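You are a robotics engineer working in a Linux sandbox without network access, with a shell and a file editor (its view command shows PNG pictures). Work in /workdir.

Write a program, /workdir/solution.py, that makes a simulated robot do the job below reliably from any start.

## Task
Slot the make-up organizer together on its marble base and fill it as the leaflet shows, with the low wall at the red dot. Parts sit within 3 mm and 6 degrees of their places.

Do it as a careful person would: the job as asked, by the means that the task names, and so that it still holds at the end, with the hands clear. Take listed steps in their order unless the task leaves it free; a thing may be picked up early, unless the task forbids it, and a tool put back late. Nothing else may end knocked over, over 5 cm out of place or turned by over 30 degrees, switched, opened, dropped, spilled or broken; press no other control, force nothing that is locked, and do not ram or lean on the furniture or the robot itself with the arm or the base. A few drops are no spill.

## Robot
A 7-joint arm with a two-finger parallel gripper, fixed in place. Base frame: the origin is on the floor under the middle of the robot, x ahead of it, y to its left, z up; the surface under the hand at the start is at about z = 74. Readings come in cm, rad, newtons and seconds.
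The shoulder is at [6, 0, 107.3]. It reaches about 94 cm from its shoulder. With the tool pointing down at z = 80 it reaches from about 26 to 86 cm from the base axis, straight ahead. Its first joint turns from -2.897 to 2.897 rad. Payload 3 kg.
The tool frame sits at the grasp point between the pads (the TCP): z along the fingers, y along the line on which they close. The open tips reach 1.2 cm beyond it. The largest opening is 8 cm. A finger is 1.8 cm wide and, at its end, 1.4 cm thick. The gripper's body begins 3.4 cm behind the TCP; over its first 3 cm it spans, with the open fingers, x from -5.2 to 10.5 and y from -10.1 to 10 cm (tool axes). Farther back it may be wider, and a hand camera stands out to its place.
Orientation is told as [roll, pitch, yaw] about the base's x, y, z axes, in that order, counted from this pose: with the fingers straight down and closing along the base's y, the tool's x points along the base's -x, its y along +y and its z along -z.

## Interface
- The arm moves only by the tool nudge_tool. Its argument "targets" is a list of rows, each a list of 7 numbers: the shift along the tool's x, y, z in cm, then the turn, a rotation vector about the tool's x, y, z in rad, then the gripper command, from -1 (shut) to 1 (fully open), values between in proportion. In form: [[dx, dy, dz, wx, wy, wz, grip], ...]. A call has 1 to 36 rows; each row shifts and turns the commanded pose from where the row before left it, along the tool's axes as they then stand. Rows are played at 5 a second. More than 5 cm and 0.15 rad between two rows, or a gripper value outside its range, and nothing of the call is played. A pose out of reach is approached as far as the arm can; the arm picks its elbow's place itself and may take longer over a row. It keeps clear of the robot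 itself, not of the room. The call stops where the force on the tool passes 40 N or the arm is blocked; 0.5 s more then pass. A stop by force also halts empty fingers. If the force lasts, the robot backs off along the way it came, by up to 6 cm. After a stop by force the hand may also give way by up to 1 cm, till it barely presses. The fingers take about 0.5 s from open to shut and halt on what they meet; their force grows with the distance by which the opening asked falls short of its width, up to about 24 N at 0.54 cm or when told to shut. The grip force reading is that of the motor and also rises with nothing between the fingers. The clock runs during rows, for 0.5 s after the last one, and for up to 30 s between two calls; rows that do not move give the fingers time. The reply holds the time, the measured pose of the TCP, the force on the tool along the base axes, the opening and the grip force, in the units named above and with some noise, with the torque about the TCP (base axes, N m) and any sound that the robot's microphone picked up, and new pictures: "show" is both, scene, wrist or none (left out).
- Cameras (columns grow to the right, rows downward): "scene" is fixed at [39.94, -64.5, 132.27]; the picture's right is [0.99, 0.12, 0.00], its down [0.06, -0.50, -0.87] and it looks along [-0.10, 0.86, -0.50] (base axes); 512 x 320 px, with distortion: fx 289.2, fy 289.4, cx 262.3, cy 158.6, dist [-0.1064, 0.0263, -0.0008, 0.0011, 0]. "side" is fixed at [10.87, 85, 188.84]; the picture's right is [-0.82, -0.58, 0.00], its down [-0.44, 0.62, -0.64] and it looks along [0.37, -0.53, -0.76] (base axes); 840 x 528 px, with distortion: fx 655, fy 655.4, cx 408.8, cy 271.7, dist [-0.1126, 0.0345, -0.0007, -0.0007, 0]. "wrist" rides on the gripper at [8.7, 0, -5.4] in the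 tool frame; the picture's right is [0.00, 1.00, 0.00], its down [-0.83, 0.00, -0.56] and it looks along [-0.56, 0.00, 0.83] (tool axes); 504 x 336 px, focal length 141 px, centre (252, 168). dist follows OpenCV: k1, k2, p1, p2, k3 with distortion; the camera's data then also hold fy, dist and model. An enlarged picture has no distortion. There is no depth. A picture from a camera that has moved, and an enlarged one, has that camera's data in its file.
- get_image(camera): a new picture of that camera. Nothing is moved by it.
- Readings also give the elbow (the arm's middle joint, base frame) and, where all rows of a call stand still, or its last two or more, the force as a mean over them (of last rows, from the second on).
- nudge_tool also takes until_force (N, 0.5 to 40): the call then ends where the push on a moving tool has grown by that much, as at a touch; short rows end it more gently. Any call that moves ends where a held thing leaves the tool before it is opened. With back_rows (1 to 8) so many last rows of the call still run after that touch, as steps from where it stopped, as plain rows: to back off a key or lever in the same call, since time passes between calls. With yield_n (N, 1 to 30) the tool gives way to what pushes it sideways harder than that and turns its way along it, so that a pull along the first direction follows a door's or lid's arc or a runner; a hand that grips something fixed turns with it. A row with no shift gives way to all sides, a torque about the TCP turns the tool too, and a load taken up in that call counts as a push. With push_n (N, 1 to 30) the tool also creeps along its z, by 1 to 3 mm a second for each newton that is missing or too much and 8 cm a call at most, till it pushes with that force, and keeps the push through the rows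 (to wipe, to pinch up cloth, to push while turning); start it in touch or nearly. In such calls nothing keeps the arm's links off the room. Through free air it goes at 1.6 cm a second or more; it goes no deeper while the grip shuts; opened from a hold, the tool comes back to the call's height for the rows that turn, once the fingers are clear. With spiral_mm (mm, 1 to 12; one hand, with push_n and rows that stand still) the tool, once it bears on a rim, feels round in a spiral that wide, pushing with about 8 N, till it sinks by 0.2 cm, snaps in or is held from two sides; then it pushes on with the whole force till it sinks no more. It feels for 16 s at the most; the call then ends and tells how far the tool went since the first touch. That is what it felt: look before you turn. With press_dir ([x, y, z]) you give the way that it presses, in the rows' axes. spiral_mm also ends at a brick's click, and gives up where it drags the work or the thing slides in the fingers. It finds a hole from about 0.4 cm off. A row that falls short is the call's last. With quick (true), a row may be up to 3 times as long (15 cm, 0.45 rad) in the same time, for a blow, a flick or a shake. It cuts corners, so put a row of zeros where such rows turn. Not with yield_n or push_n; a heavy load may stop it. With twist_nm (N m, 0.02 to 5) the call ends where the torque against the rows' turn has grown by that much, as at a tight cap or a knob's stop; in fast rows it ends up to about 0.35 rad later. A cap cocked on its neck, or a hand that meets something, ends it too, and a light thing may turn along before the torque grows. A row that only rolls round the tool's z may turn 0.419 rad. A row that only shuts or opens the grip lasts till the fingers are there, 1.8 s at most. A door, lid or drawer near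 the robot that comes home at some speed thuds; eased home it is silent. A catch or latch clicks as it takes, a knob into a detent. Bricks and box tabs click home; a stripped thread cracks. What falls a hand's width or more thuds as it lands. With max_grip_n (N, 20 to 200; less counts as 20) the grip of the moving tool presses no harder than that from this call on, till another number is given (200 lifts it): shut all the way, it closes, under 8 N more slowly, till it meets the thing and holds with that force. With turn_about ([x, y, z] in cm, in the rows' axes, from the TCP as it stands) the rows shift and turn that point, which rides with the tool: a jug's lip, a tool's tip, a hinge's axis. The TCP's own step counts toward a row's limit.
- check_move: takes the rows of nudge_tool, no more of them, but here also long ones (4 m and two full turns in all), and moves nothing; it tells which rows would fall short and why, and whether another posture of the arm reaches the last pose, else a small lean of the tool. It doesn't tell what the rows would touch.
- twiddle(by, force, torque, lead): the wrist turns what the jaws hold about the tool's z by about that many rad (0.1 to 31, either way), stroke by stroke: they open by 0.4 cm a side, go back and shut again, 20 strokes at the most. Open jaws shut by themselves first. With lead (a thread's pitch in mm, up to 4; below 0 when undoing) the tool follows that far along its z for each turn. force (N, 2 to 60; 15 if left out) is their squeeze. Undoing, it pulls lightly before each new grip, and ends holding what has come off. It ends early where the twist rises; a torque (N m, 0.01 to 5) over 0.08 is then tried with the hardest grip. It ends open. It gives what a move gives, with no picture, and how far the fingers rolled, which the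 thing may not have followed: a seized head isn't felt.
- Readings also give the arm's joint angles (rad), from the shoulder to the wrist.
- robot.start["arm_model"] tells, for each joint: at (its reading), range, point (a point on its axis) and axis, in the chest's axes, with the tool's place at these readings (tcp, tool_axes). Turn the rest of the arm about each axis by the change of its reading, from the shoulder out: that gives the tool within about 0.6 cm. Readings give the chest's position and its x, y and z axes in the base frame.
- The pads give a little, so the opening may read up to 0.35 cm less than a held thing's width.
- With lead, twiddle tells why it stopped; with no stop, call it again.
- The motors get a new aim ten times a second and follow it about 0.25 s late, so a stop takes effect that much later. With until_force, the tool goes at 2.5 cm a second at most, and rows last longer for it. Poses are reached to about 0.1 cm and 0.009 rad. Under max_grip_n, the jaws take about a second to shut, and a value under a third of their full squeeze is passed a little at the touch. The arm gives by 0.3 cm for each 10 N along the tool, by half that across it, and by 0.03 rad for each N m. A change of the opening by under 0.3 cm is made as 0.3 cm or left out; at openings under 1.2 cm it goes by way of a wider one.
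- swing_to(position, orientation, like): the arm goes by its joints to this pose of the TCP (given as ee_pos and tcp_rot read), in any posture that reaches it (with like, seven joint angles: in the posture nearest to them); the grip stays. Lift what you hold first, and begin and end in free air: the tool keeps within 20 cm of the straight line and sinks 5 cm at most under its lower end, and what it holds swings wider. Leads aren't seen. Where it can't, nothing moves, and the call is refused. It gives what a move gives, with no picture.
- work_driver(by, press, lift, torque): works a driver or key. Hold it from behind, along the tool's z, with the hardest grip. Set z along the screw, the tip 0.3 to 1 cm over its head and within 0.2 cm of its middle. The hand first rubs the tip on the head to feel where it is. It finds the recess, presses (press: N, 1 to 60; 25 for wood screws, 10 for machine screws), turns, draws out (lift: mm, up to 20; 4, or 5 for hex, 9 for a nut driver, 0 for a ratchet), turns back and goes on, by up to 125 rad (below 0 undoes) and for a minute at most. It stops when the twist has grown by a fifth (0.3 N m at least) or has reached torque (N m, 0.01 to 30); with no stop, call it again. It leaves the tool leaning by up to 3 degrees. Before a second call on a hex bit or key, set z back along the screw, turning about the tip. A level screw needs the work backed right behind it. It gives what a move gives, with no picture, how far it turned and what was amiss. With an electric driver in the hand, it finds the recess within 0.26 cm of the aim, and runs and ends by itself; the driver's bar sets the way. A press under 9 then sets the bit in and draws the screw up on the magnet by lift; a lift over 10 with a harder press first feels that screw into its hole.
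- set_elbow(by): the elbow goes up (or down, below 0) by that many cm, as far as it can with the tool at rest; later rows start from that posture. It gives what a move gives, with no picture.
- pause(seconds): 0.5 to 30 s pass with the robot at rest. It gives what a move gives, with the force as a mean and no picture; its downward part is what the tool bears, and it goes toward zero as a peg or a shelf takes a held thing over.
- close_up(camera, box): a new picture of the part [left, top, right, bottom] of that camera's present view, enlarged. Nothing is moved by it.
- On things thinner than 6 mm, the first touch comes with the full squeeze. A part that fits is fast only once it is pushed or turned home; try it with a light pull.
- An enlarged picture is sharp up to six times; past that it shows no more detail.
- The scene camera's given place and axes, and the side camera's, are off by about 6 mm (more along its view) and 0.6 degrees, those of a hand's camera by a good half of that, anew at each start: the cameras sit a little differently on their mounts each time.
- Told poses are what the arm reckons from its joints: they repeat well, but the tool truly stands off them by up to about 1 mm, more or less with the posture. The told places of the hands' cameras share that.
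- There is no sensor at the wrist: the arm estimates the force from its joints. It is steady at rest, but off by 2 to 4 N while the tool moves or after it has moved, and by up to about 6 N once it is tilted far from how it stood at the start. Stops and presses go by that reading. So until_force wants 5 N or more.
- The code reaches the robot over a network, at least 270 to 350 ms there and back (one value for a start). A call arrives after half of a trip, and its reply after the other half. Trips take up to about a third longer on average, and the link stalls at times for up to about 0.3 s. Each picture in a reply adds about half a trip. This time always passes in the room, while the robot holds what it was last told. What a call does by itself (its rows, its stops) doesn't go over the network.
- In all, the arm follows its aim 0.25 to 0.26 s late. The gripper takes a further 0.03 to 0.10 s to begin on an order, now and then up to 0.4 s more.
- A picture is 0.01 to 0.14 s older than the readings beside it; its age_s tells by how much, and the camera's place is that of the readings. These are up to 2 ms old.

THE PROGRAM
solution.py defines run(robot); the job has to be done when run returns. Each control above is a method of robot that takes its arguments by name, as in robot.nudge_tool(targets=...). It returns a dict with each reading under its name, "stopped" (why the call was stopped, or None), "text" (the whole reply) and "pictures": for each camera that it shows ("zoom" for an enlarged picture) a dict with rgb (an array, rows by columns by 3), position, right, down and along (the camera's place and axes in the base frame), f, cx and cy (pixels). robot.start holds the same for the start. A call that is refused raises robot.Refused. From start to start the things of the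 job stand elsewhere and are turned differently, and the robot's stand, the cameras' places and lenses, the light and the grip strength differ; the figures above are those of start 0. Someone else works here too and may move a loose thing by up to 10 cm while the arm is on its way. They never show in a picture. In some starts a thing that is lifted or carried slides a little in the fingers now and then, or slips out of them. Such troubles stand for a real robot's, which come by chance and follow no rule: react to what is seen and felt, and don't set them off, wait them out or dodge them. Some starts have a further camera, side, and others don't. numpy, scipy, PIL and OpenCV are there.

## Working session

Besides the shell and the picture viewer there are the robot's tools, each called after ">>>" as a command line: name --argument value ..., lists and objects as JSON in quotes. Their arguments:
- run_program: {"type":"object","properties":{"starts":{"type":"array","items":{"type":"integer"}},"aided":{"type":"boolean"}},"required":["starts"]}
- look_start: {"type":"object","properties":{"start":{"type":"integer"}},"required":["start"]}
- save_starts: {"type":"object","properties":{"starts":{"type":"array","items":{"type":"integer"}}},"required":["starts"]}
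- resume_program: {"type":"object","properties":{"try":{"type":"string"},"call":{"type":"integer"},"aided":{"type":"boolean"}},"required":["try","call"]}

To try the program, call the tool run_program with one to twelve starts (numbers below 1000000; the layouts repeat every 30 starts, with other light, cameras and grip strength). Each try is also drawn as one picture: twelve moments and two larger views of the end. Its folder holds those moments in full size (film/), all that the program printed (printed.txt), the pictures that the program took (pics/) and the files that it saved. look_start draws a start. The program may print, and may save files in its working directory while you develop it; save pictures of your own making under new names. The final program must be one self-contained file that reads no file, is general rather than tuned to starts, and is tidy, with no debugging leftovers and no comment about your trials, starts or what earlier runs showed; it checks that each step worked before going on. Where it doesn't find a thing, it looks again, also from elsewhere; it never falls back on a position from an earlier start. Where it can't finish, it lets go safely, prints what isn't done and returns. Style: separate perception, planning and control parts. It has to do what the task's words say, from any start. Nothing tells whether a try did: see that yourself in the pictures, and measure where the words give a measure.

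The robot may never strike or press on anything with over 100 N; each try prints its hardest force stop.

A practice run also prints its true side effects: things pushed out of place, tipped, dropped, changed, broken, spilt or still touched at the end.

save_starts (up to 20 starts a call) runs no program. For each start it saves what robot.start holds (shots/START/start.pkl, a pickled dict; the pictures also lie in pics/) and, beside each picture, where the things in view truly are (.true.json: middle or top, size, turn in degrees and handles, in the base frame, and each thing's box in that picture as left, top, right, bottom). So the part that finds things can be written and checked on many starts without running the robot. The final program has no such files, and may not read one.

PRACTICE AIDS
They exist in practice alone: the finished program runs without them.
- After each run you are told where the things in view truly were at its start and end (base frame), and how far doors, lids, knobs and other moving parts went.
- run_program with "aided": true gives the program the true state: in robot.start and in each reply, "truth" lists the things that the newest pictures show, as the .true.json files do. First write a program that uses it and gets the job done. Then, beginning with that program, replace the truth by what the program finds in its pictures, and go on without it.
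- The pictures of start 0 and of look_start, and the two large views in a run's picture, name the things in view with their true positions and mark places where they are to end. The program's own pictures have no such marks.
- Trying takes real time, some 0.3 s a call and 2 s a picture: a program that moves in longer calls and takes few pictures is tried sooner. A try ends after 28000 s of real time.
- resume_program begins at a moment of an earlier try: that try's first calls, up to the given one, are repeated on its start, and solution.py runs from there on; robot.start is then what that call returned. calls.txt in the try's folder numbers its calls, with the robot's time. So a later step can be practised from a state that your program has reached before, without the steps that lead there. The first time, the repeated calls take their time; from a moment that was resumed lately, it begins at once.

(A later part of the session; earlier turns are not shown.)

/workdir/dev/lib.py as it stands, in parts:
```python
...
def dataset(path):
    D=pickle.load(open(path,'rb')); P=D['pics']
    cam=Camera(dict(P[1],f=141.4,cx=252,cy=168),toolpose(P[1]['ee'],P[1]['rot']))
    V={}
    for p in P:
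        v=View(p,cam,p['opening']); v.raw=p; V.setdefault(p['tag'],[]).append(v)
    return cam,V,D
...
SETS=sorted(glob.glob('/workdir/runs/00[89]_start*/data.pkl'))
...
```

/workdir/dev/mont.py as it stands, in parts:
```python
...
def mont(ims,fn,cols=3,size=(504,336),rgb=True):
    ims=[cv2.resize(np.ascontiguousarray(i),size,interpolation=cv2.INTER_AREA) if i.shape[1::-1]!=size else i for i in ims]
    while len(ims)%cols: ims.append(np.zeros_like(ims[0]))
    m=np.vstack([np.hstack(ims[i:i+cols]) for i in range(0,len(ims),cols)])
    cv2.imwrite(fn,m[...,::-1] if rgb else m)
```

```bash
cd /workdir/dev; cat p50_arm.py p60_plan.py p70_control.py
```

```text
# ======================================================================================
# Planning: the arm's kinematics
# ======================================================================================

def _about(axis, angles):
    """Rotation matrices about the y (1) or z (2) axis, for an array of angles."""
    angles = np.asarray(angles, float)
    i, j = (axis + 1) % 3, (axis + 2) % 3
    R = np.zeros(angles.shape + (3, 3))
    R[..., axis, axis] = 1
    R[..., i, i] = R[..., j, j] = np.cos(angles)
    R[..., j, i] = np.sin(angles)
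    R[..., i, j] = -R[..., j, i]
    return R


class Arm:
    """Closed-form kinematics of the seven joints, and balls that cover the links."""

    UPPER = np.array([8.25, 0, 31.6])
    FORE = np.array([-8.25, 0, 38.4])
    WRIST = np.array([-8.8, 0, 0])
    HAND = np.array([0, 0, 20.7])
    # Balls as x, y, z, radius: in the frames after the fourth, fifth and sixth joint.
    BALLS = (
        np.array([[0, -4, 0, 7], [0, 4, 0, 7], [-8.25, 0, 6, 6.5], [-8.25, 0, 12, 6.2]]),
        np.array([[0, 0, -22, 6], [0, 4, -17, 5.2], [0, 8, -12, 3.8], [0, 9, -7, 3.8],
                  [0, 8.5, 0, 5.2], [0, 4, 0, 5.6]]),
        np.array([[0, 0, 0, 4.9], [-4.4, 0, 0, 4.9], [-8.8, 0, 1, 5], [-8.8, 0, -4, 5],
                  [-8.8, 0, 5.5, 4.8]]),
    )

    def __init__(self, start):
        model = start["arm_model"]
        self.shoulder = np.array(start["chest position"]) + model["point"][0]
        self.low, self.high = np.array(model["range"]).T

    def _frames(self, q):
        q = np.asarray(q, float)
        R3 = _about(2, q[..., 0]) @ _about(1, q[..., 1]) @ _about(2, q[..., 2])
        R4 = R3 @ _about(1, q[..., 3])
        R5 = R4 @ _about(2, q[..., 4])
        R6 = R5 @ _about(1, q[..., 5])
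        elbow = self.shoulder + R3 @ self.UPPER
        wrist = elbow + R4 @ self.FORE
        return (elbow, R4), (wrist, R5), (wrist, R6)

    def tool(self, q):
        """The tool's pose at these joint angles."""
        wrist, R6 = self._frames(q)[2]
        return pose(wrist + R6 @ (self.WRIST + self.HAND), R6 @ _about(2, q[6]))

    def balls(self, q):
        """Centres and radii of the balls that cover the elbow, forearm and wrist."""
        centres = [origin[..., None, :] + local[:, :3] @ np.swapaxes(R, -1, -2)
                   for (origin, R), local in zip(self._frames(q), self.BALLS)]
        return np.concatenate(centres, axis=-2), np.concatenate(self.BALLS)[:, 3]

    def postures(self, T, last_joint=None):
        """All sampled postures that put the tool at T, as rows of joint angles."""
        q7 = np.arange(self.low[6], self.high[6], 0.04) if last_joint is None else last_joint
        R6 = T[:3, :3] @ _about(2, -q7)
        reach = T[:3, 3] - R6 @ (self.WRIST + self.HAND) - self.shoulder
        upper, fore = np.linalg.norm(self.UPPER), np.linalg.norm(self.FORE)
        cosine = ((reach ** 2).sum(1) - upper ** 2 - fore ** 2) / (2 * upper * fore)
        near = np.abs(cosine) < 1
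        if not near.any():
            return np.zeros((0, 7))
        q7, R6, reach = q7[near], R6[near], reach[near]
        q4 = self.straight + np.arccos(cosine[near])
        in4 = _about(1, -q4) @ self.UPPER + self.FORE
        in6 = times(np.swapaxes(R6, 1, 2), reach)
        ratio = in4[:, 2] / np.hypot(in6[:, 0], in6[:, 2])
        solvable = np.abs(ratio) < 1
        found = []
        for sign in (1, -1):
            q6 = sign * np.arccos(np.clip(ratio, -1, 1)) - np.arctan2(in6[:, 0], in6[:, 2])
            q6 = (q6 + 1.5) % math.tau - 1.5
            in5 = times(_about(1, q6), in6)
            q5 = np.arctan2(in4[:, 1], in4[:, 0]) - np.arctan2(in5[:, 1], in5[:, 0])
            q5 = (q5 + math.pi) % math.tau - math.pi
            R3 = R6 @ _about(1, -q6) @ _about(2, -q5) @ _about(1, -q4)
            for side in (1, -1):
                q1 = np.arctan2(side * R3[:, 1, 2], side * R3[:, 0, 2])
                q2 = side * np.arccos(np.clip(R3[:, 2, 2], -1, 1))
                q3 = np.arctan2(side * R3[:, 2, 1], -side * R3[:, 2, 0])
                found.append(np.c_[q1, q2, q3, q4, q5, q6, q7][solvable])
        found = np.concatenate(found)
        return found[((found > self.low) & (found < self.high)).all(1)]

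    @property
    def straight(self):
        """The elbow's angle at full stretch."""
        return math.atan2(self.UPPER[0], self.UPPER[2]) - math.atan2(self.FORE[0], self.FORE[2])
# ======================================================================================
# Planning: grasps, places and ways between them
# ======================================================================================

@dataclass
class Dock:
    """A pose at which a part is taken or left, and the ways there with and without it."""
    tool: np.ndarray
    bare: np.ndarray
    laden: np.ndarray
    posture: np.ndarray
    opening: float
    cost: float
    goal: "Goal"


@dataclass
class Goal:
    """A pose of a part, the way up that frees it, and from how high it may be let go."""
    pose: np.ndarray
    lift: float = 2.5
    drop: float = 0.0
    cost: float = 0.0


def shortfall(gap, wanted):
    """A cost that grows as a gap gets smaller than wanted."""
    return np.maximum(0, 1 - gap / wanted) ** 2


class Planner:
    STEEPEST = math.radians(72)

    def __init__(self, arm, scene):
        self.arm, self.scene = arm, scene

    def arm_gaps(self, postures, obstacles):
        centres, radii = self.arm.balls(postures)
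        tops = obstacles.corners()[:, 2].reshape(-1, 8).max(1)
        tall = tops > (centres[..., 2] - radii).min() - 4
        if not tall.any():
            return np.full(len(postures), 4.0)
        boxes = Boxes(obstacles.centres[tall], obstacles.axes[tall], obstacles.halves[tall])
        return (boxes.distance(centres).min(-1) - radii).min(-1)

    def posture(self, T, obstacles, near=None, pull=0.0):
        """The most comfortable posture for a pose that keeps the arm clear, and its cost."""
        Q = self.arm.postures(T)
        slack = np.minimum(Q - self.arm.low, self.arm.high - Q)
        bend = Q[:, 3] - self.arm.straight
        cost = (0.5 * Q[:, 2] ** 2 + 0.15 * Q[:, 4] ** 2 + 3 * shortfall(slack, 0.45).sum(1)
                + 6 * shortfall(bend, 0.8))
        if near is not None:
            cost += pull * ((Q - near) ** 2).sum(1)
        order = [i for i in np.argsort(cost) if slack[i].min() > 0.07 and bend[i] > 0.22][:40]
        if not order:
            return None, np.inf
        gaps = self.arm_gaps(Q[order], obstacles)
        cost = np.where(gaps > 0.8, cost[order] + 5 * shortfall(gaps, 4), np.inf)
        return (Q[order][cost.argmin()] if np.isfinite(cost.min()) else None), cost.min()

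    def follows(self, T, posture, obstacles):
        """Whether the arm gets from a posture to a pose nearby without a flip."""
        q, _ = self.posture(T, obstacles, posture, 8)
        return q is not None and np.abs(q - posture).max() < 0.8

    @staticmethod
    def crowding(poses, opening, obstacles):
        """The cost of the hand's nearness to the obstacles at these poses."""
        fingers = finger_boxes(opening).along(poses).gap(obstacles, 0.8)
        if fingers < 0.1:
            return np.inf
        body = (HAND_BODY + HAND_CAMERA).along(poses).gap(obstacles, 1.6)
        return np.inf if body < 0.35 else 2 * shortfall(fingers, 0.8) + 3 * shortfall(body, 1.6)

    def dock(self, part, grasp, goal, obstacles, gaps):
        """The best way to have the hand at a part's pose; gaps are those beside the open pads."""
        tool = shifted(goal.pose, Z * goal.drop) @ grasp.tool
        laden = shifted(tool, Z * (goal.lift - goal.drop))
        if not np.isfinite(self.crowding([tool], grasp.width + 2 * gaps[-1], obstacles)):
            return None
        posture, cost = self.posture(tool, obstacles)
        if posture is None or not self.follows(laden, posture, obstacles):
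            return None
        cost += self.crowding(poses_between(tool, laden, 1.0), grasp.width, obstacles)
        own = part.kind.shape.boxes.at(goal.pose)
        best = None
        for (rank, gap), (extra, way) in itertools.product(
                enumerate(gaps), ((0, -tool[:3, 2]), (0.4, unit(Z - tool[:3, 2])), (0.8, Z))):
            if best is not None and best.cost < cost + extra + 0.7 * rank:
                continue
            opening, bare = min(grasp.width + 2 * gap, 8.0), shifted(tool, 7 * way)
            path = [tool] + poses_between(tool, bare, 1.2)
            total = cost + extra + 0.7 * rank + self.crowding(path, opening, obstacles)
            if (total < (best.cost if best else np.inf)
                    and (HAND_BODY + HAND_CAMERA).along(path).gap(own) > 0.3
                    and finger_boxes(opening).at(bare).gap(own) > 0.8
                    and self.follows(bare, posture, obstacles)):
                best = Dock(tool, bare, laden, posture, opening, total, goal)
        return best

    def options(self, kind, grasp, goals):
        """The goals in all their turns that could suit a grasp, the likeliest first."""
        found = []
        for goal, symmetry in itertools.product(goals, kind.symmetries):
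            T = goal.pose @ symmetry
            ahead = T[:3, :3] @ grasp.tool[:3, 2]
            lean = math.acos(np.clip(-ahead[2], -1, 1))
            if lean < self.STEEPEST:
                cost = goal.cost + 2.0 * lean ** 2
                found.append(Goal(T, goal.lift, goal.drop, cost))
        return sorted(found, key=lambda goal: goal.cost)

    def best_dock(self, part, grasp, options, obstacles, gaps, limit=np.inf):
        best = None
        for goal in options:
            if goal.cost >= limit:
                break
            dock = self.dock(part, grasp, goal, obstacles, gaps)
            if dock is not None and dock.cost + goal.cost < limit:
                dock.cost += goal.cost
                best, limit = dock, dock.cost
        return best

    def release(self, part, grasp, goals, limit=np.inf):
        """The best dock at which to leave a part that is held so."""
        return self.best_dock(part, grasp, self.options(part.kind, grasp, goals),
                              self.scene.obstacles(part), (0.3,), limit)

    def transfer(self, part, goals, lift, ignoring=()):
        """The grasp and the two docks that best bring a part to one of the goals."""
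        obstacles = self.scene.obstacles(part, *ignoring)
        gaps = (0.6, 0.35) if part.kind.shape.size[1] == WALL else (1.1, 0.6, 0.35)
        candidates = []
        for grasp in part.kind.grasps:
            here = self.options(part.kind, grasp, [Goal(part.pose, lift)])
            there = here and self.options(part.kind, grasp, goals)
            if there:
                candidates.append((grasp.cost + here[0].cost + there[0].cost, grasp, here, there))
        best, limit = None, np.inf
        for bound, grasp, here, there in sorted(candidates, key=lambda item: item[0]):
            if bound + 0.5 >= limit:
                break
            take = self.best_dock(part, grasp, here, obstacles, gaps,
                                  limit - grasp.cost - there[0].cost)
            leave = take and self.best_dock(part, grasp, there, obstacles, (0.3,),
                                            limit - grasp.cost - take.cost)
            if leave:
                best, limit = (grasp, take, leave), grasp.cost + take.cost + leave.cost
        return best

    def seat_goals(self, step):
        seat = self.scene.base @ step.seat
        drops = (0, 0.6, 1.0, 1.4, 1.9) if "holder" in step.kind.name else (0,)
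        return [Goal(seat, step.depth + 1.2, drop, 1.2 * drop) for drop in drops]

    def free_spots(self, part, count=3):
        """Roomy places on the table or the mat, within easy reach."""
        grid = np.stack(np.meshgrid(np.arange(32, 72, 2.0), np.arange(-40, 60, 2.0), [0]), -1)
        grid = grid.reshape(-1, 3)
        grid[:, 2] = self.scene.floor(grid)
        ring = np.c_[circle(part.kind.shape.size[0] * 0.75 + 1.5, count=8), np.zeros(8)]
        level = (self.scene.floor(grid[:, None] + ring) == grid[:, 2:]).all(1)
        things = self.scene.obstacles(part)
        raised = things.corners()[:, 2].reshape(-1, 8).max(1) > self.scene.table + MAT_HEIGHT + 0.3
        things = Boxes(things.centres[raised], things.axes[raised], things.halves[raised])
        room = things.distance(grid + 2 * Z).min(1)
        cost = (6 * shortfall(room, 15) + (np.hypot(*grid[:, :2].T) - 55) ** 2 / 300
                + np.linalg.norm(grid - part.pose[:3, 3], axis=1) / 60)
        cost[~level | (room < 5.5)] = np.inf
        spots = []
        while len(spots) < count and np.isfinite(cost.min()):
            spots.append((grid[cost.argmin()], cost.min()))
            cost[np.linalg.norm(grid - spots[-1][0], axis=1) < 10] = np.inf
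        return spots

    def rest_goals(self, part, standing):
        """Poses in which a part can be left on the table, to be taken anew."""
        size = part.kind.shape.size
        stance = np.eye(3) if standing else turn(Y * math.pi / 2)
        height = size[2 if standing else 0] / 2
        return [Goal(pose(spot + Z * height, turn(Z * (math.atan2(spot[1], spot[0]) + yaw)) @ stance),
                     cost=cost)
                for spot, cost in self.free_spots(part)
                for yaw in np.arange(2 if standing else 8) * math.pi / 4]

    def passable(self, q0, q1, load, obstacles):
        """Whether the joints can go straight from one posture to another."""
        count = max(2, math.ceil(np.abs(q1 - q0).max() / 0.035))
        Q = q0 + np.linspace(0, 1, count + 1)[1:-1, None] * (q1 - q0)
        ends = np.array([self.arm.tool(q)[:3, 3] for q in (q0, q1)])
        swept = Boxes()
        for q in Q:
            T = self.arm.tool(q)
            distance = np.linalg.norm(ends - T[:3, 3], axis=1).min()
            if np.hypot(*T[:2, 3]) < 24:
                return False
            swept += load.grown(min(2.5, 0.2 * distance)).at(T)
        return swept.gap(obstacles, 0.5) > 0 and self.arm_gaps(Q, obstacles).min() > 0.6

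    def route(self, q0, q1, load, obstacles):
        """Postures by which the hand and its load get from q0 to q1, the last being q1."""
        if self.passable(q0, q1, load, obstacles):
            return [q1]
        ends = [(q, self.arm.tool(q)) for q in (q0, q1)]
        top = max(T[2, 3] for _, T in ends)
        known = {}

        def via(end, rise, pull):
            if (end, rise, pull) not in known:
                q, T = ends[end]
                lifted = shifted(T, np.r_[-pull * unit(T[:2, 3]), top + rise - T[2, 3]])
                found = q
                if gap_between(T, lifted)[0] > 0.5:
                    found = self.posture(lifted, obstacles, q, 2)[0]
                    if found is not None and not self.passable(q, found, load, obstacles):
                        found = None
                known[end, rise, pull] = found
            return known[end, rise, pull]

        choices = itertools.product((0, 3, 6, 10, 15, 22, 30), (0, 6, 14), (0, 6, 14))
        for rise, first, second in sorted(choices, key=lambda c: 2 * c[0] + c[1] + c[2]):
            a, b = via(0, rise, first), via(1, rise, second)
            if a is not None and b is not None and self.passable(a, b, load, obstacles):
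                return [q for q in (a, b) if q is not q0 and q is not q1] + [q1]
        return None
# ======================================================================================
# Control: the hand and its camera
# ======================================================================================

class Trouble(Exception):
    """A step went wrong in a way that another try may mend."""


class Hand:
    def __init__(self, robot):
        self.robot, self.grip = robot, robot.start["opening"] / 4 - 1
        self.note(robot.start)
        self.camera = Camera(robot.start["pictures"]["wrist"], self.tool)

    def note(self, reply):
        rotation = Rotation.from_euler("xyz", reply["tcp_rot"]).as_matrix() @ TOOL_DOWN
        self.tool, self.joints = pose(reply["ee_pos"], rotation), np.array(reply["joint angles"])
        self.opening, self.force = reply["opening"], np.array(reply["force"])
        self.stopped = reply.get("stopped")
        self.reply = reply  #DEV

    def rows(self, poses):
        steps = [inverse(A) @ B for A, B in zip([self.tool] + poses, poses)]
        return [[*step[:3, 3], *turn_vector(step[:3, :3]), self.grip] for step in steps]

    def play(self, rows, **options):
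        """Plays rows of any number. Returns whether they all ran."""
        for first in range(0, len(rows), 36):
            targets = [[float(value) for value in row] for row in rows[first:first + 36]]
            self.note(self.robot.nudge_tool(targets=targets, **options))
            if self.stopped:
                LOG('stopped', self.stopped, self.force)  #DEV
                return False
        return True

    def glide(self, T, step=1.5, **options):
        """Moves the tool in a straight line."""
        return self.play(self.rows(poses_between(self.tool, T, step)), **options)

    def shift(self, offset, step=1.5, **options):
        return self.glide(shifted(self.tool, offset), step, **options)

    def settle(self, T):
        """Goes as near to a pose close by as the arm's steps of 1 mm and half a degree allow."""
        for attempt in range(7):
            miss = twist_between(self.tool, T)
            if attempt < 4 and np.abs(miss[3:]).max() > 0.0058:
                moved = self.glide(T, 1.0)
            elif np.abs(miss[:3]).max() > 0.058:
                moved = self.shift(np.round(miss[:3], 1) * (np.abs(miss[:3]) > 0.058), 1.0)
            else:
                break
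            if not moved:
                return False
        LOG('  settled', attempt, twist_between(self.tool, T))  #DEV
        return True

    def swing(self, T, posture):
        orientation = Rotation.from_matrix(T[:3, :3] @ TOOL_DOWN).as_euler("xyz")
        self.note(self.robot.swing_to(position=T[:3, 3].tolist(), orientation=orientation.tolist(),
                                      like=posture.tolist()))
        return not self.stopped

    def open_to(self, opening):
        self.grip = float(np.clip(opening / 4 - 1, -1, 1))
        self.play([[0] * 6 + [self.grip]])

    def rest(self, seconds=0.5):
        self.note(self.robot.pause(seconds=seconds))

    def picture(self, points, rows=290):
        """An enlarged view of the part of the wrist picture in which the points lie."""
        camera = self.camera
        local = apply(inverse(self.tool @ camera.mount), points)
        pixels = local[:, :2] / np.maximum(local[:, 2:], 0.5) * camera.f + camera.centre
        limit = np.array([camera.size[0], rows])
        low, high = np.clip(pixels.min(0) - 3, 0, limit - 20), np.clip(pixels.max(0) + 3, 20, limit)
        box = np.round(np.r_[low, np.maximum(high, low + 20)]).astype(int).tolist()
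        picture = self.robot.close_up(camera="wrist", box=box)["pictures"]["zoom"]
        return View(picture, camera, self.opening)
```

```bash
cd /workdir/dev; cat x_walls.py lib.py devtools.py build.py mv.py collect.py t9.py col0.py
```

```text
def look_pose(mount,c,target,yaw,off=0.3):
    d=unit(np.array(target,float)-c); side=turn([0,0,yaw])@Y; side=unit(side-d*(d@side))
    R=np.array([np.cross(side,d),side,d]).T@turn([0,off,0])
    return pose(c-R@mount[:3,3],R)
def site_fixtures(scene,o):
    o=np.array([o[0]-63.6,o[1]-21,0])
    S=lambda a,b: Boxes.spanning(np.add(a,o),np.add(b,o))
    a=math.atan2(15.7,26.2)
    scene.fixtures.update(mat=S([49,-18,74],[80,60.5,74.8]),rack=S([51,37,74.8],[79,58,75.9]),stand=S([74.8,-14,74.8],[78.2,-4,78.2]),
      leaflet=Boxes(np.array([89.85+.3,22.2,87.1])+o,turn(Y*a),[.4,21.3,15.4]),wall=S([103.5,-150,74],[110,150,200]))
def run(robot):
    hand=Hand(robot); arm=Arm(robot.start); scene=Scene(74); pl=Planner(arm,scene); steps=leaflet_steps(); cam=hand.camera
    K={s.kind.name:s.kind for s in steps}
    def kind_of(n):
        w=n.split(); return K[f'{w[0]} wall' if 'white' in n else 'pink wall' if 'pink' in n else f'{w[0]} holder' if 'holder' in n else 'bottle' if 'bottle' in n else f'{w[1]} lipstick']
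    def travel(T,near=None,held=None):
        ob=scene.obstacles(held[0] if held else None); q=pl.posture(T,ob,hand.joints if near is None else near,.3 if near is None else 8)[0]
        load=hand_boxes(hand.opening)+(held[0].kind.shape.boxes.at(held[1]) if held else Boxes())
        r=pl.route(hand.joints,q,load,ob)
        for k in r:
            try: hand.swing(arm.tool(k),k)
            except robot.Refused:
                LOG('REFUSED',hand.joints,k,hand.tool[:3,3],arm.tool(k)[:3,3]); q0=hand.joints
                for f in (.25,.5,.75,1): m=q0+f*(k-q0); hand.swing(arm.tool(m),m)
        LOG('  travel',[arm.tool(k)[:3,3].round() for k in r]) if len(r)>1 else 0; hand.rest()
    def look(c,t,yaw): travel(look_pose(cam.mount,np.array(c,float),t,yaw))
    look([48,8,116],[62,8,74],0)
    v=hand.picture(box_corners([30,-30,74],[90,45,74]),224); _,B=spot_base(v,74)
    B,q=fit_edges(scene.base_shape,B,[v],expectation([2,2,.05,.002,.002,.1]),[1,.6,.3,.2])
    fv=[hand.picture(apply(hand.tool,box_corners([-.5,s*3.8,-.9],[1.2,s*5.8,1.5]))) for s in (1,-1)]
    views=[]; b=B[:3,3]
    for d,yaw in (((-3,0,27),0),((-17,0,22),0),((-4,-13,24),1.2),((-4,13,24),-1.2)):
        look(b+d,b,yaw); views.append(hand.picture(b+box_corners([-9,-12,-2],[9,12,0])))
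    B,q=calibrate(cam,scene.base_shape,B,views,fv,[1,.7,.5,.3,.2,.1,.06,.06]); scene.base=B
    LOG('base',B[:3,3],q,twist_between(np.eye(4),cam.error)); site_fixtures(scene,B[:2,3])
    th={(t['name'],tuple(t['centre'])):t for t in robot.start['truth']+robot.get_image(camera='wrist')['truth']}
    for t in th.values(): scene.parts.append(Part(kind_of(t['name']),pose(t['centre'],turn(Z*math.radians(t['yaw'])))))
    for n,y in (('teal',-33),('yellow',-27)): scene.parts.append(Part(K[n+' brush'],pose([b[0]+12.9,b[1]+y,82.8])))
    for s in steps[:NSTEPS]:
        p=sorted([p for p in scene.parts if p.kind is s.kind and p.step is None],key=lambda p:np.hypot(*p.pose[:2,3]))[0]; sh=p.kind.shape
        LOG('==',p.kind.name); lift=2.5+2.5*('brush' in s.kind.name)
        r=pl.transfer(p,pl.seat_goals(s),lift)
        if r is None: LOG('no plan'); continue
        g,take,leave=r
        hand.open_to(take.opening); travel(take.bare,take.posture)
        v=hand.picture(p.boxes.grown(.5).corners(),215)
        T,q=fit_edges(sh,p.pose,[v],expectation([.3,.3,.1,.005,.005,.03]),[.4,.25,.15,.08,.05],scene.obstacles(p).grown(-.1))
        LOG('pre',twist_between(p.pose,T),'%.2f'%q,g.tool[:3,3]); SHOW('pre',[v],[(sh,T)])
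        if 'white' in sh.colours or 'pink' in sh.colours: T[1:3,3]=p.pose[1:3,3]+[.07,-.08]
        D=T@inverse(p.pose); p.pose=T; tool=D@take.tool
        hand.glide(tool,1.0,until_force=10); hand.settle(tool)
        hand.open_to(0); G=inverse(hand.tool)@p.pose; LOG('grip',hand.opening,hand.reply['gripper_force'],hand.force)
        hand.glide(D@take.laden,.7); 
        seat=leave.goal.pose; hover=shifted(seat,Z*(s.depth+1.0))
        travel(hover@inverse(G),leave.posture,(p,G))
        
        asm=base_shape(); host=None
        for o in scene.parts:
            if o.step and o is not host: asm.join(o.kind.shape,inverse(scene.base)@o.pose)
        W=hand.tool@G
        vs=[hand.picture(sh.boxes.at(W).corners(),215),hand.picture(np.r_[sh.boxes.at(seat).grown(2).corners(),sh.boxes.at(W).corners()],215)]
        W2,q=fit_edges(sh,W,vs,expectation([.2,.03,.2,.01,.03,.01],hand.tool[:3,:3]),[.3,.15,.08,.04,.03])
        B2,q2=fit_edges(asm,scene.base,vs,expectation([.2,.2,.1,.002,.002,.01]),[.3,.15,.08,.05],sh.boxes.at(W2).grown(.05))
        G2=inverse(hand.tool)@W2
        LOG('inhand',twist_between(G,G2),'%.2f'%q,'base',twist_between(scene.base,B2),'%.2f'%q2); SHOW('hover',vs,[(sh,W2),(asm,B2)])
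        seat=B2@inverse(scene.base)@seat
        if s.seat[2,3]-s.kind.height/2>.5:
            host=min([o for o in scene.parts if o.step],key=lambda o:np.linalg.norm(o.pose[:2,3]-seat[:2,3]))
            H,q=fit_edges(host.kind.shape,host.pose,vs,expectation([.2,.2,.05,.003,.003,.03]),[.3,.15,.08,.05],sh.boxes.at(W2).grown(.05)+scene.obstacles(p,host).grown(-.1))
            LOG('host',twist_between(host.pose,H),'%.2f'%q); seat=H@inverse(host.pose)@leave.goal.pose; SHOW('host',vs[1:],[(sh,W2),(host.kind.shape,H)])
        entry=shifted(seat,Z*(s.depth+.4))@inverse(G2)
        hand.glide(entry); hand.settle(entry); hand.rest(); f0=hand.force
        goal=shifted(seat,Z*leave.goal.drop); out=[]
        for dz in [s.depth*.5,leave.goal.drop+.3]+([] if leave.goal.drop else [.1,-.1,-.3,-.5,-.7,-.9,-1.1,-1.3]):
            dd=seat[2,3]+dz-(hand.tool@G2)[2,3]
            ok=hand.shift(Z*dd,.3,until_force=15); hand.rest(); f=hand.force-f0; out.append(f"{twist_between(seat,hand.tool@G2)[:3].round(2)}{f.round(1)}")
            if not ok or f[2]>4: break
        LOG('down',*out)
        hand.open_to(leave.opening)
        hand.glide(shifted(hand.tool,leave.bare[:3,3]-leave.tool[:3,3]),1.0)
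        p.pose=scene.base@s.seat; p.step=s
        v=hand.picture(p.boxes.grown(.5).corners(),215); SHOW('done',[v],[(sh,p.pose)])
    hand.glide(shifted(hand.tool,Z*10)); robot.get_image(camera='wrist')
NSTEPS=18
import pickle,sys,glob,os,time
sys.path.insert(0,'/workdir/dev')
for _f in sorted(glob.glob('/workdir/dev/p[0-9][0-9]_*.py')): exec(compile(open(_f).read(),_f,'exec'))
from mont import mont
def toolpose(p,e): return pose(p,Rotation.from_euler('xyz',e).as_matrix()@TOOL_DOWN)
NOMINAL=pose([8.7,0,-5.32],np.array([[0,1,0],[-.8290,0,-.5592],[-.5592,0,.8290]]).T)
def dataset(path):
    D=pickle.load(open(path,'rb')); P=D['pics']
    cam=Camera(dict(P[1],f=141.4,cx=252,cy=168),toolpose(P[1]['ee'],P[1]['rot']))
    V={}
    for p in P:
        v=View(p,cam,p['opening']); v.raw=p; V.setdefault(p['tag'],[]).append(v)
    return cam,V,D
def draw(view,items,cover=None,col=(0,255,0)):
    im=view.rgb.copy()
    for shape,T in items:
        P,_=visible_edges(shape,T,view,cover if cover is not None else Boxes())
        for u in view.project(P)[0]: cv2.circle(im,tuple(int(round(v*16)) for v in u),8,col,-1,cv2.LINE_AA,4)
    return im
SETS=sorted(glob.glob('/workdir/runs/00[89]_start*/data.pkl'))
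def truth_shape(t,cache={}):
    n=t['name']
    if n not in cache:
        cache[n]=(white_wall_shape(t['size'][2]) if 'white' in n else pink_wall_shape() if 'pink' in n else
          holder_shape(5.4,'pale',rectangle(1.12,1.12)) if 'pale' in n else holder_shape(7.4,'dark',circle(.72)) if 'dark' in n else
          bottle_shape() if 'bottle' in n else lipstick_shape(n.split()[1]))
    return cache[n]
def truth_pose(t): return pose(t['centre'],turn(Z*math.radians(t['yaw'])))
import json
def site_fixtures(scene,o):
    o=np.array([o[0]-63.6,o[1]-21,0])
    S=lambda a,b: Boxes.spanning(np.add(a,o),np.add(b,o))
    a=math.atan2(15.7,26.2)
    scene.fixtures.update(mat=S([49,-18,74],[80,60.5,74.8]),rack=S([51,37,74.8],[79,58,75.9]),stand=S([74.8,-14,74.8],[78.2,-4,78.2]),
      leaflet=Boxes(np.array([89.85+.3,22.2,87.1])+o,turn(Y*a),[.4,21.3,15.4]),wall=S([103.5,-150,74],[110,150,200]))
STEPS=None
def steps():
    global STEPS
    if STEPS is None: STEPS=leaflet_steps()
    return STEPS
def kind_of(n):
    K={s.kind.name:s.kind for s in steps()}; w=n.split()
    return K[f'{w[0]} wall' if 'white' in n else 'pink wall' if 'pink' in n else f'{w[0]} holder' if 'holder' in n else 'bottle' if 'bottle' in n else f'{w[1]} lipstick' if 'lipstick' in n else n]
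def layout_truth(n):
    th={}
    for f in glob.glob(f'/workdir/shots/{n%30}/pics/*.true.json'):
        d=json.load(open(f))
        for t in (d if isinstance(d,list) else d['things']): th[(t['name'],tuple(t['centre']))]=t
    return list(th.values())
def layout_scene(n,rng=np.random.default_rng(0)):
    T=layout_truth(n); low=[t for t in T if 'low' in t['name']][0]['centre']; o=[low[0]-5.3,low[1]-26]
    sc=Scene(74); sc.base=pose([*o,76.6]); site_fixtures(sc,o)
    for t in T:
        P=truth_pose(t)
        if t['tilt']>45: P=P@pose(rotation=turn(Y*math.pi/2) if rng.random()<.5 else turn(X*math.pi/2))
        sc.parts.append(Part(kind_of(t['name']),P))
    sc.parts+=[Part(kind_of('teal brush'),pose([o[0]+12.9,o[1]-33,82.8])),Part(kind_of('yellow brush'),pose([o[0]+12.9,o[1]-27,82.8]))]
    return sc
import pickle as _pk, time as _time
np.set_printoptions(precision=3,suppress=True,linewidth=200)
_T0=_time.time(); _N=[0]
def LOG(*a):
    with open('log.txt','a') as f: print('%4.0f'%(_time.time()-_T0),*a,file=f)
def SHOW(name,views,items,cover=None):
    for v in views:
        im=v.rgb.copy()
        for (shape,T),col in zip(items,itertools.cycle([(0,255,0),(255,0,255),(0,255,255)])):
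            P,_=visible_edges(shape,T,v,v.hand+(cover if cover is not None else Boxes()))
            for u in v.project(P)[0]: cv2.circle(im,tuple(int(round(c*16)) for c in u),8,col,-1,cv2.LINE_AA,4)
        cv2.putText(im,'%d %s'%(_N[0],name),(3,12),0,.45,(255,255,0),1)
        cv2.imwrite('v%03d_%s.jpg'%(_N[0],name.replace(' ','_')),im[...,::-1]); _N[0]+=1
import sys,glob,re
# usage: build.py final | build.py dev [extra files]
parts=[open(f).read().rstrip('\n') for f in sorted(glob.glob('/workdir/dev/p[0-9][0-9]_*.py'))]
if sys.argv[1]=='final':
    src='\n\n\n'.join(parts)+'\n'
    src=''.join(l for l in src.splitlines(True) if not l.rstrip().endswith('#DEV'))
else:
    src='\n\n\n'.join(parts+[open('/workdir/dev/devtools.py').read()]+[open(f).read() for f in sys.argv[2:]])+'\n'
compile(src,'solution.py','exec'); open('/workdir/solution.py','w').write(src); print(len(src.splitlines()),'lines')
import sys,glob,cv2
sys.path.insert(0,'/workdir/dev')
from mont import mont
d=sorted(glob.glob(f'/workdir/runs/{sys.argv[1]}*'))[-1]; F=sorted(glob.glob(d+'/v*.jpg'))
sel=[]
for a in sys.argv[2:]:
    if '-' in a: i,j=map(int,a.split('-')); sel+=F[i:j+1]
    elif a.isdigit(): sel.append(F[int(a)])
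    else: sel+=[f for f in F if a in f.split('/')[-1]]
sel=sel[:16]; n=len(sel)
mont([cv2.imread(f) for f in sel],'/workdir/pics/a.png',cols=2 if n<5 else 3 if n<10 else 4,size=(504,336) if n<10 else (378,252),rgb=False)
import pickle,time
CAM=pose([8.7,0,-5.32],np.array([[0,1,0],[-.8290,0,-.5592],[-.5592,0,.8290]]).T)
def look_pose(c,target,yaw,off=0.3):
    d=unit(np.array(target,float)-c); side=turn([0,0,yaw])@Y; side=unit(side-d*(d@side))
    R=np.array([np.cross(side,d),side,d]).T@turn([0,off,0])
    return pose(c-R@CAM[:3,3],R)
def run(robot):
    arm=Arm(robot.start); S=dict(last=robot.start); pics=[]; t0=time.time()
    def best(T):
        Q=arm.postures(T); Q=Q[(Q[:,3]>.75)&(Q[:,3]<2.95)]
        if not len(Q): return None
        c=(Q[:,2]**2)+.3*Q[:,4]**2+.3*((Q-S['last']['joint angles'])**2).sum(1)+(np.maximum(0,.35-np.minimum(Q-arm.low,arm.high-Q))**2).sum(1)*30
        return Q[c.argmin()]
    def swing(T):
        q=best(T)
        if q is None: return False
        try: S['last']=robot.swing_to(position=T[:3,3].tolist(),orientation=Rotation.from_matrix(T[:3,:3]@TOOL_DOWN).as_euler('xyz').tolist(),like=q.tolist())
        except robot.Refused as e: print('refused',e); return False
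        l=S['last']; M=pose(l['ee_pos'],Rotation.from_euler('xyz',l['tcp_rot']).as_matrix()@TOOL_DOWN)
        return True
    def look(c,target,yaw=None):
        c=np.array(c,float)
        for k in range(8):
            y=math.atan2(c[1],c[0]) if yaw is None else yaw
            if swing(look_pose(c,target,y)): return
            c[:2]+=unit(c[:2])*(-3 if np.hypot(*c[:2])>50 else 3)
        print('no look',c)
    def zoom(tag,pts=None,box=None,**k):
        l=S['last']
        if box is None:
            T=pose(l['ee_pos'],Rotation.from_euler('xyz',l['tcp_rot']).as_matrix()@TOOL_DOWN)@CAM
            P=apply(inverse(T),pts); uv=P[:,:2]/np.maximum(P[:,2:],1)*141.4+[252,168]
            box=[int(max(0,uv[:,0].min())),int(max(0,uv[:,1].min())),int(min(504,uv[:,0].max())),int(min(290,uv[:,1].max()))]
        z=dict(robot.close_up(camera='wrist',box=box)['pictures']['zoom']); z.update(tag=tag,ee=l['ee_pos'],rot=l['tcp_rot'],q=l['joint angles'],opening=l['opening'],box=box,**k); pics.append(z)
    th={}
    def truth(r):
        for t in r.get('truth',[]): th[(t['name'],tuple(t['centre']))]=t
    truth(robot.start)
    look([48,8,116],[62,8,74],0); zoom('over',box=[84,0,420,224]); truth(robot.get_image(camera='wrist'))
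    low=[t for t in th.values() if 'low' in t['name']][0]['centre']
    B=np.array([low[0]-5.4,low[1]-26,76.6])
    zoom('fingers',box=[140,205,200,245]); zoom('fingers',box=[304,205,364,245])
    for d,yaw in (((-3,0,27),0),((-17,0,22),0),((-4,-13,24),1.2),((-4,13,24),-1.2),((5,0,26),0)):
        look(B+d,B,yaw); zoom('base',B+box_corners([-9.5,-12.5,-2],[9.5,12.5,0]))
    K=B+[1,26,1.5]
    for d in ((-18,-3,24),(-5,-14,24),(2,-2,26)):
        look(K+d,K+[3,0,0]); zoom('rack',K+box_corners([2,-11,-3],[15,11,4])); zoom('rack',K+box_corners([-14,-8,-3],[2,8,4]))
    for zx,zy in ((-19,2),(8,-3),(17,-35),(-17,-36)):
        C=np.r_[B[:2]+[zx,zy],77]
        for d in ((-16,-13,33),(-16,13,33),(2,0,36)):
            look(C+d,C); zoom('survey',box=[126,32,378,200])
    K=B+[13,-30,6]
    for d in ((-24,-8,20),(-18,14,22)):
        look(K+d,K); zoom('brush',K+box_corners([-3,-6,-8],[3,6,9]))
    look([60,-10,116],[70,-10,74],0); truth(robot.get_image(camera='wrist'))
    for t in sorted(th.values(),key=lambda t:t['centre'][1]):
        if 'wall' in t['name']: continue
        C=np.array(t['centre']); d=unit(C[:2]); look(C+np.r_[-d*11,27],C); zoom('close',C+box_corners([-5,-5,-5],[5,5,5]),thing=t)
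    S['last']=robot.nudge_tool(targets=[[0,0,0,0,0,0,-1]]); zoom('shut',box=[222,205,282,245])
    pickle.dump(dict(pics=pics,truth=list(th.values()),start={k:v for k,v in robot.start.items() if k!='pictures'}),open('data.pkl','wb'))
from lib import *
for n in map(int,sys.argv[1:]):
    st=pickle.load(open(f'../shots/{n}/start.pkl','rb')); sc=layout_scene(n); pl=Planner(Arm(st),sc)
    for p in sc.parts:
        if np.hypot(*p.pose[:2,3])<85 or 'wall' in p.kind.name or 'brush' in p.kind.name or tilt_of(p.pose)>.5: continue
        br=[b for b in sc.parts if 'brush' in b.kind.name]; others=[b for b in sc.parts if b not in br and b is not p]
        az=math.atan2(p.pose[1,3],p.pose[0,3]-6); yaw=math.atan2(p.pose[1,0],p.pose[0,0]); res=[]
        for ign in (others,br+others):
            ob=sc.obstacles(p,*ign); best=(np.inf,)
            for hd,tl,ln,fl in itertools.product(range(-60,61,10),range(15,66,7),(0,-15,15),(0,1)):
                R=turn(Z*(az+math.radians(hd)))@turn(-Y*math.radians(tl))@TOOL_DOWN@turn(X*math.radians(ln))@turn(Z*math.pi*fl)
                T=pose(p.pose[:3,3]+Z*(p.kind.height/2-.4),R)
                w=7.8 if p.kind.shape.size[0]>3 else 4
                c=pl.crowding([T],w,ob)+ln**2/225
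                if c>=best[0]: continue
                q,c2=pl.posture(T,ob)
                if c+c2<best[0]: best=(round(float(c+c2),1),hd,tl,ln,fl,round((math.degrees(az-yaw)+hd+45)%90-45),round(float(pl.arm_gaps(q[None],ob)[0]),1),round(float(q[3]-pl.arm.straight),2))
            res.append(best)
            if best[0]<3: break
        print(n,p.kind.name,(p.pose[:2,3]-sc.base[:2,3]-[12.9,-30]).round(),'r%.0f'%np.hypot(*p.pose[:2,3]),res,flush=True)
from lib import *
cal=pickle.load(open('cal.pkl','rb')); rng=np.random.default_rng(0); S=[]
for si,s in enumerate(SETS):
    cam,V,D=dataset(s); cam.error,B=cal[s]; n=int(s.split('start')[1].split('/')[0])
    sc=layout_scene(n); o=sc.base[:3,3]
    bad=[Part(kind_of(t['name']),truth_pose(t)) for t in layout_truth(n) if t['tilt']>2]
    good=[p for p in sc.parts if not any(np.allclose(p.pose[:3,3],b.pose[:3,3]) for b in bad)]
    badbox=sum((Boxes(b.pose[:3,3],np.eye(3),[b.kind.height/2+1]*3) for b in bad),Boxes())
    for vi,v in enumerate(V['survey']+V['close']+V['base']+V['over']+V['brush']):
        im=cv2.GaussianBlur(v.rgb,(0,0),.8).astype('f4')
        def add(name,P,cover,nz=None):
            uv,d=v.project(P); k=v.contains(uv)&(d>3); k[k]=~(cover+badbox+v.hand.grown(.3)).hide(P[k],v.eye)
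            if k.any():
                c=sample(im,uv[k][None])[0]; nm=np.array(name)[k] if not isinstance(name,str) else [name]*k.sum()
                for a,b in zip(nm,c): S.append((si,vi,a,*b))
        for p in good:
            sh=p.kind.shape; P=apply(p.pose,sh.skin[:,0]); N=unit(sh.skin[:,1])@p.pose[:3,:3].T
            k=((unit(v.eye-P)*N).sum(1)>.3)&(rng.random(len(P))<(.1 if 'wall' in p.kind.name else .5))
            add(np.array(sh.colours)[k],P[k]+N[k]*.05,sc.obstacles(p).grown(.15)+p.boxes.grown(-.02))
        allb=sum((p.boxes for p in sc.parts),Boxes()).grown(.4); F=sc.fixtures; bb=sc.base_shape.boxes.at(sc.base)
        R=lambda a,b,n: rng.uniform(o+a,o+b,(n,3))
        P=R([-38,-48,-2.6],[35,40,-2.6],300); P=P[P[:,1]>-42]
        add('table',P,allb+(F['mat']+F['leaflet']+F['stand']+F['rack']).grown(.5))
        add('mat',R([-14,-38,-1.8],[16,38,-1.8],150),allb+(bb+F['stand']+F['rack']).grown(.5))
        add('base',R([-7,-10,0],[7,10,0],30),allb); add('rack',R([-12,17,-.7],[15,36,-.7],60),allb); add('stand',R([11.6,-34.5,1.6],[14.2,-25.5,1.6],15),allb)
pickle.dump(S,open('colours.pkl','wb'))
```

View /workdir/start0/pics/000_side.png

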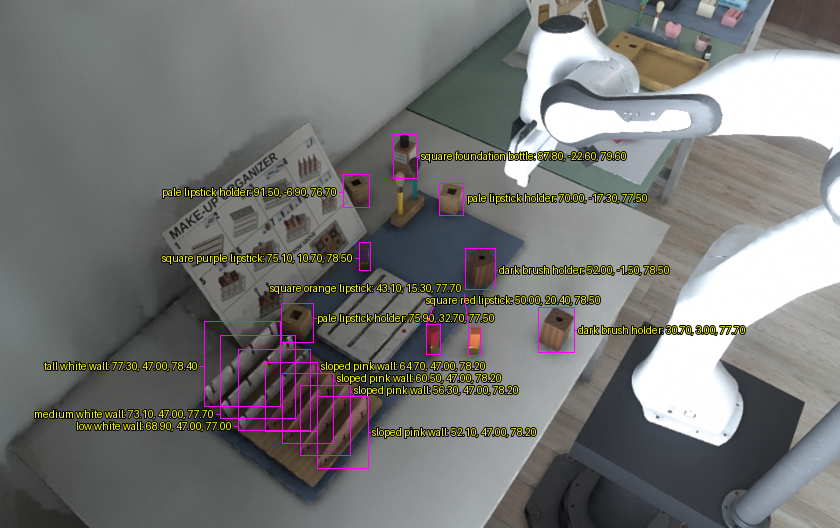

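```bash
cd /workdir/dev; export OMP_NUM_THREADS=1 OPENBLAS_NUM_THREADS=1; cat mont.py; cat > t11.py <<'E'
from lib import *
print(SETS)
cam,V,D=dataset(SETS[int(sys.argv[1])])
print({k:(len(v),v[0].rgb.shape,v[0].f) for k,v in V.items()})
mont([v.rgb for v in V['survey']],'/workdir/pics/a.png',cols=3,size=(504,336))
E
python3 t11.py 3
```

```text
import cv2,numpy as np
def mont(ims,fn,cols=3,size=(504,336),rgb=True):
    ims=[cv2.resize(np.ascontiguousarray(i),size,interpolation=cv2.INTER_AREA) if i.shape[1::-1]!=size else i for i in ims]
    while len(ims)%cols: ims.append(np.zeros_like(ims[0]))
    m=np.vstack([np.hstack(ims[i:i+cols]) for i in range(0,len(ims),cols)])
    cv2.imwrite(fn,m[...,::-1] if rgb else m)
['/workdir/runs/008_start6/data.pkl', '/workdir/runs/009_start1/data.pkl', '/workdir/runs/009_start10/data.pkl', '/workdir/runs/009_start14/data.pkl', '/workdir/runs/009_start17/data.pkl', '/workdir/runs/009_start19/data.pkl', '/workdir/runs/009_start2/data.pkl', '/workdir/runs/009_start22/data.pkl', '/workdir/runs/009_start23/data.pkl', '/workdir/runs/009_start26/data.pkl', '/workdir/runs/009_start29/data.pkl', '/workdir/runs/009_start4/data.pkl', '/workdir/runs/009_start5/data.pkl']
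{'over': (1, (336, 504, 3), 212.1), 'fingers': (2, (336, 504, 3), 1187.9), 'base': (5, (336, 504, 3), 435.9), 'rack': (6, (336, 504, 3), 540.0), 'survey': (12, (336, 504, 3), 282.8), 'brush': (2, (336, 504, 3), 505.5), 'close': (9, (336, 504, 3), 546.2), 'shut': (1, (336, 504, 3), 1187.9)}
```

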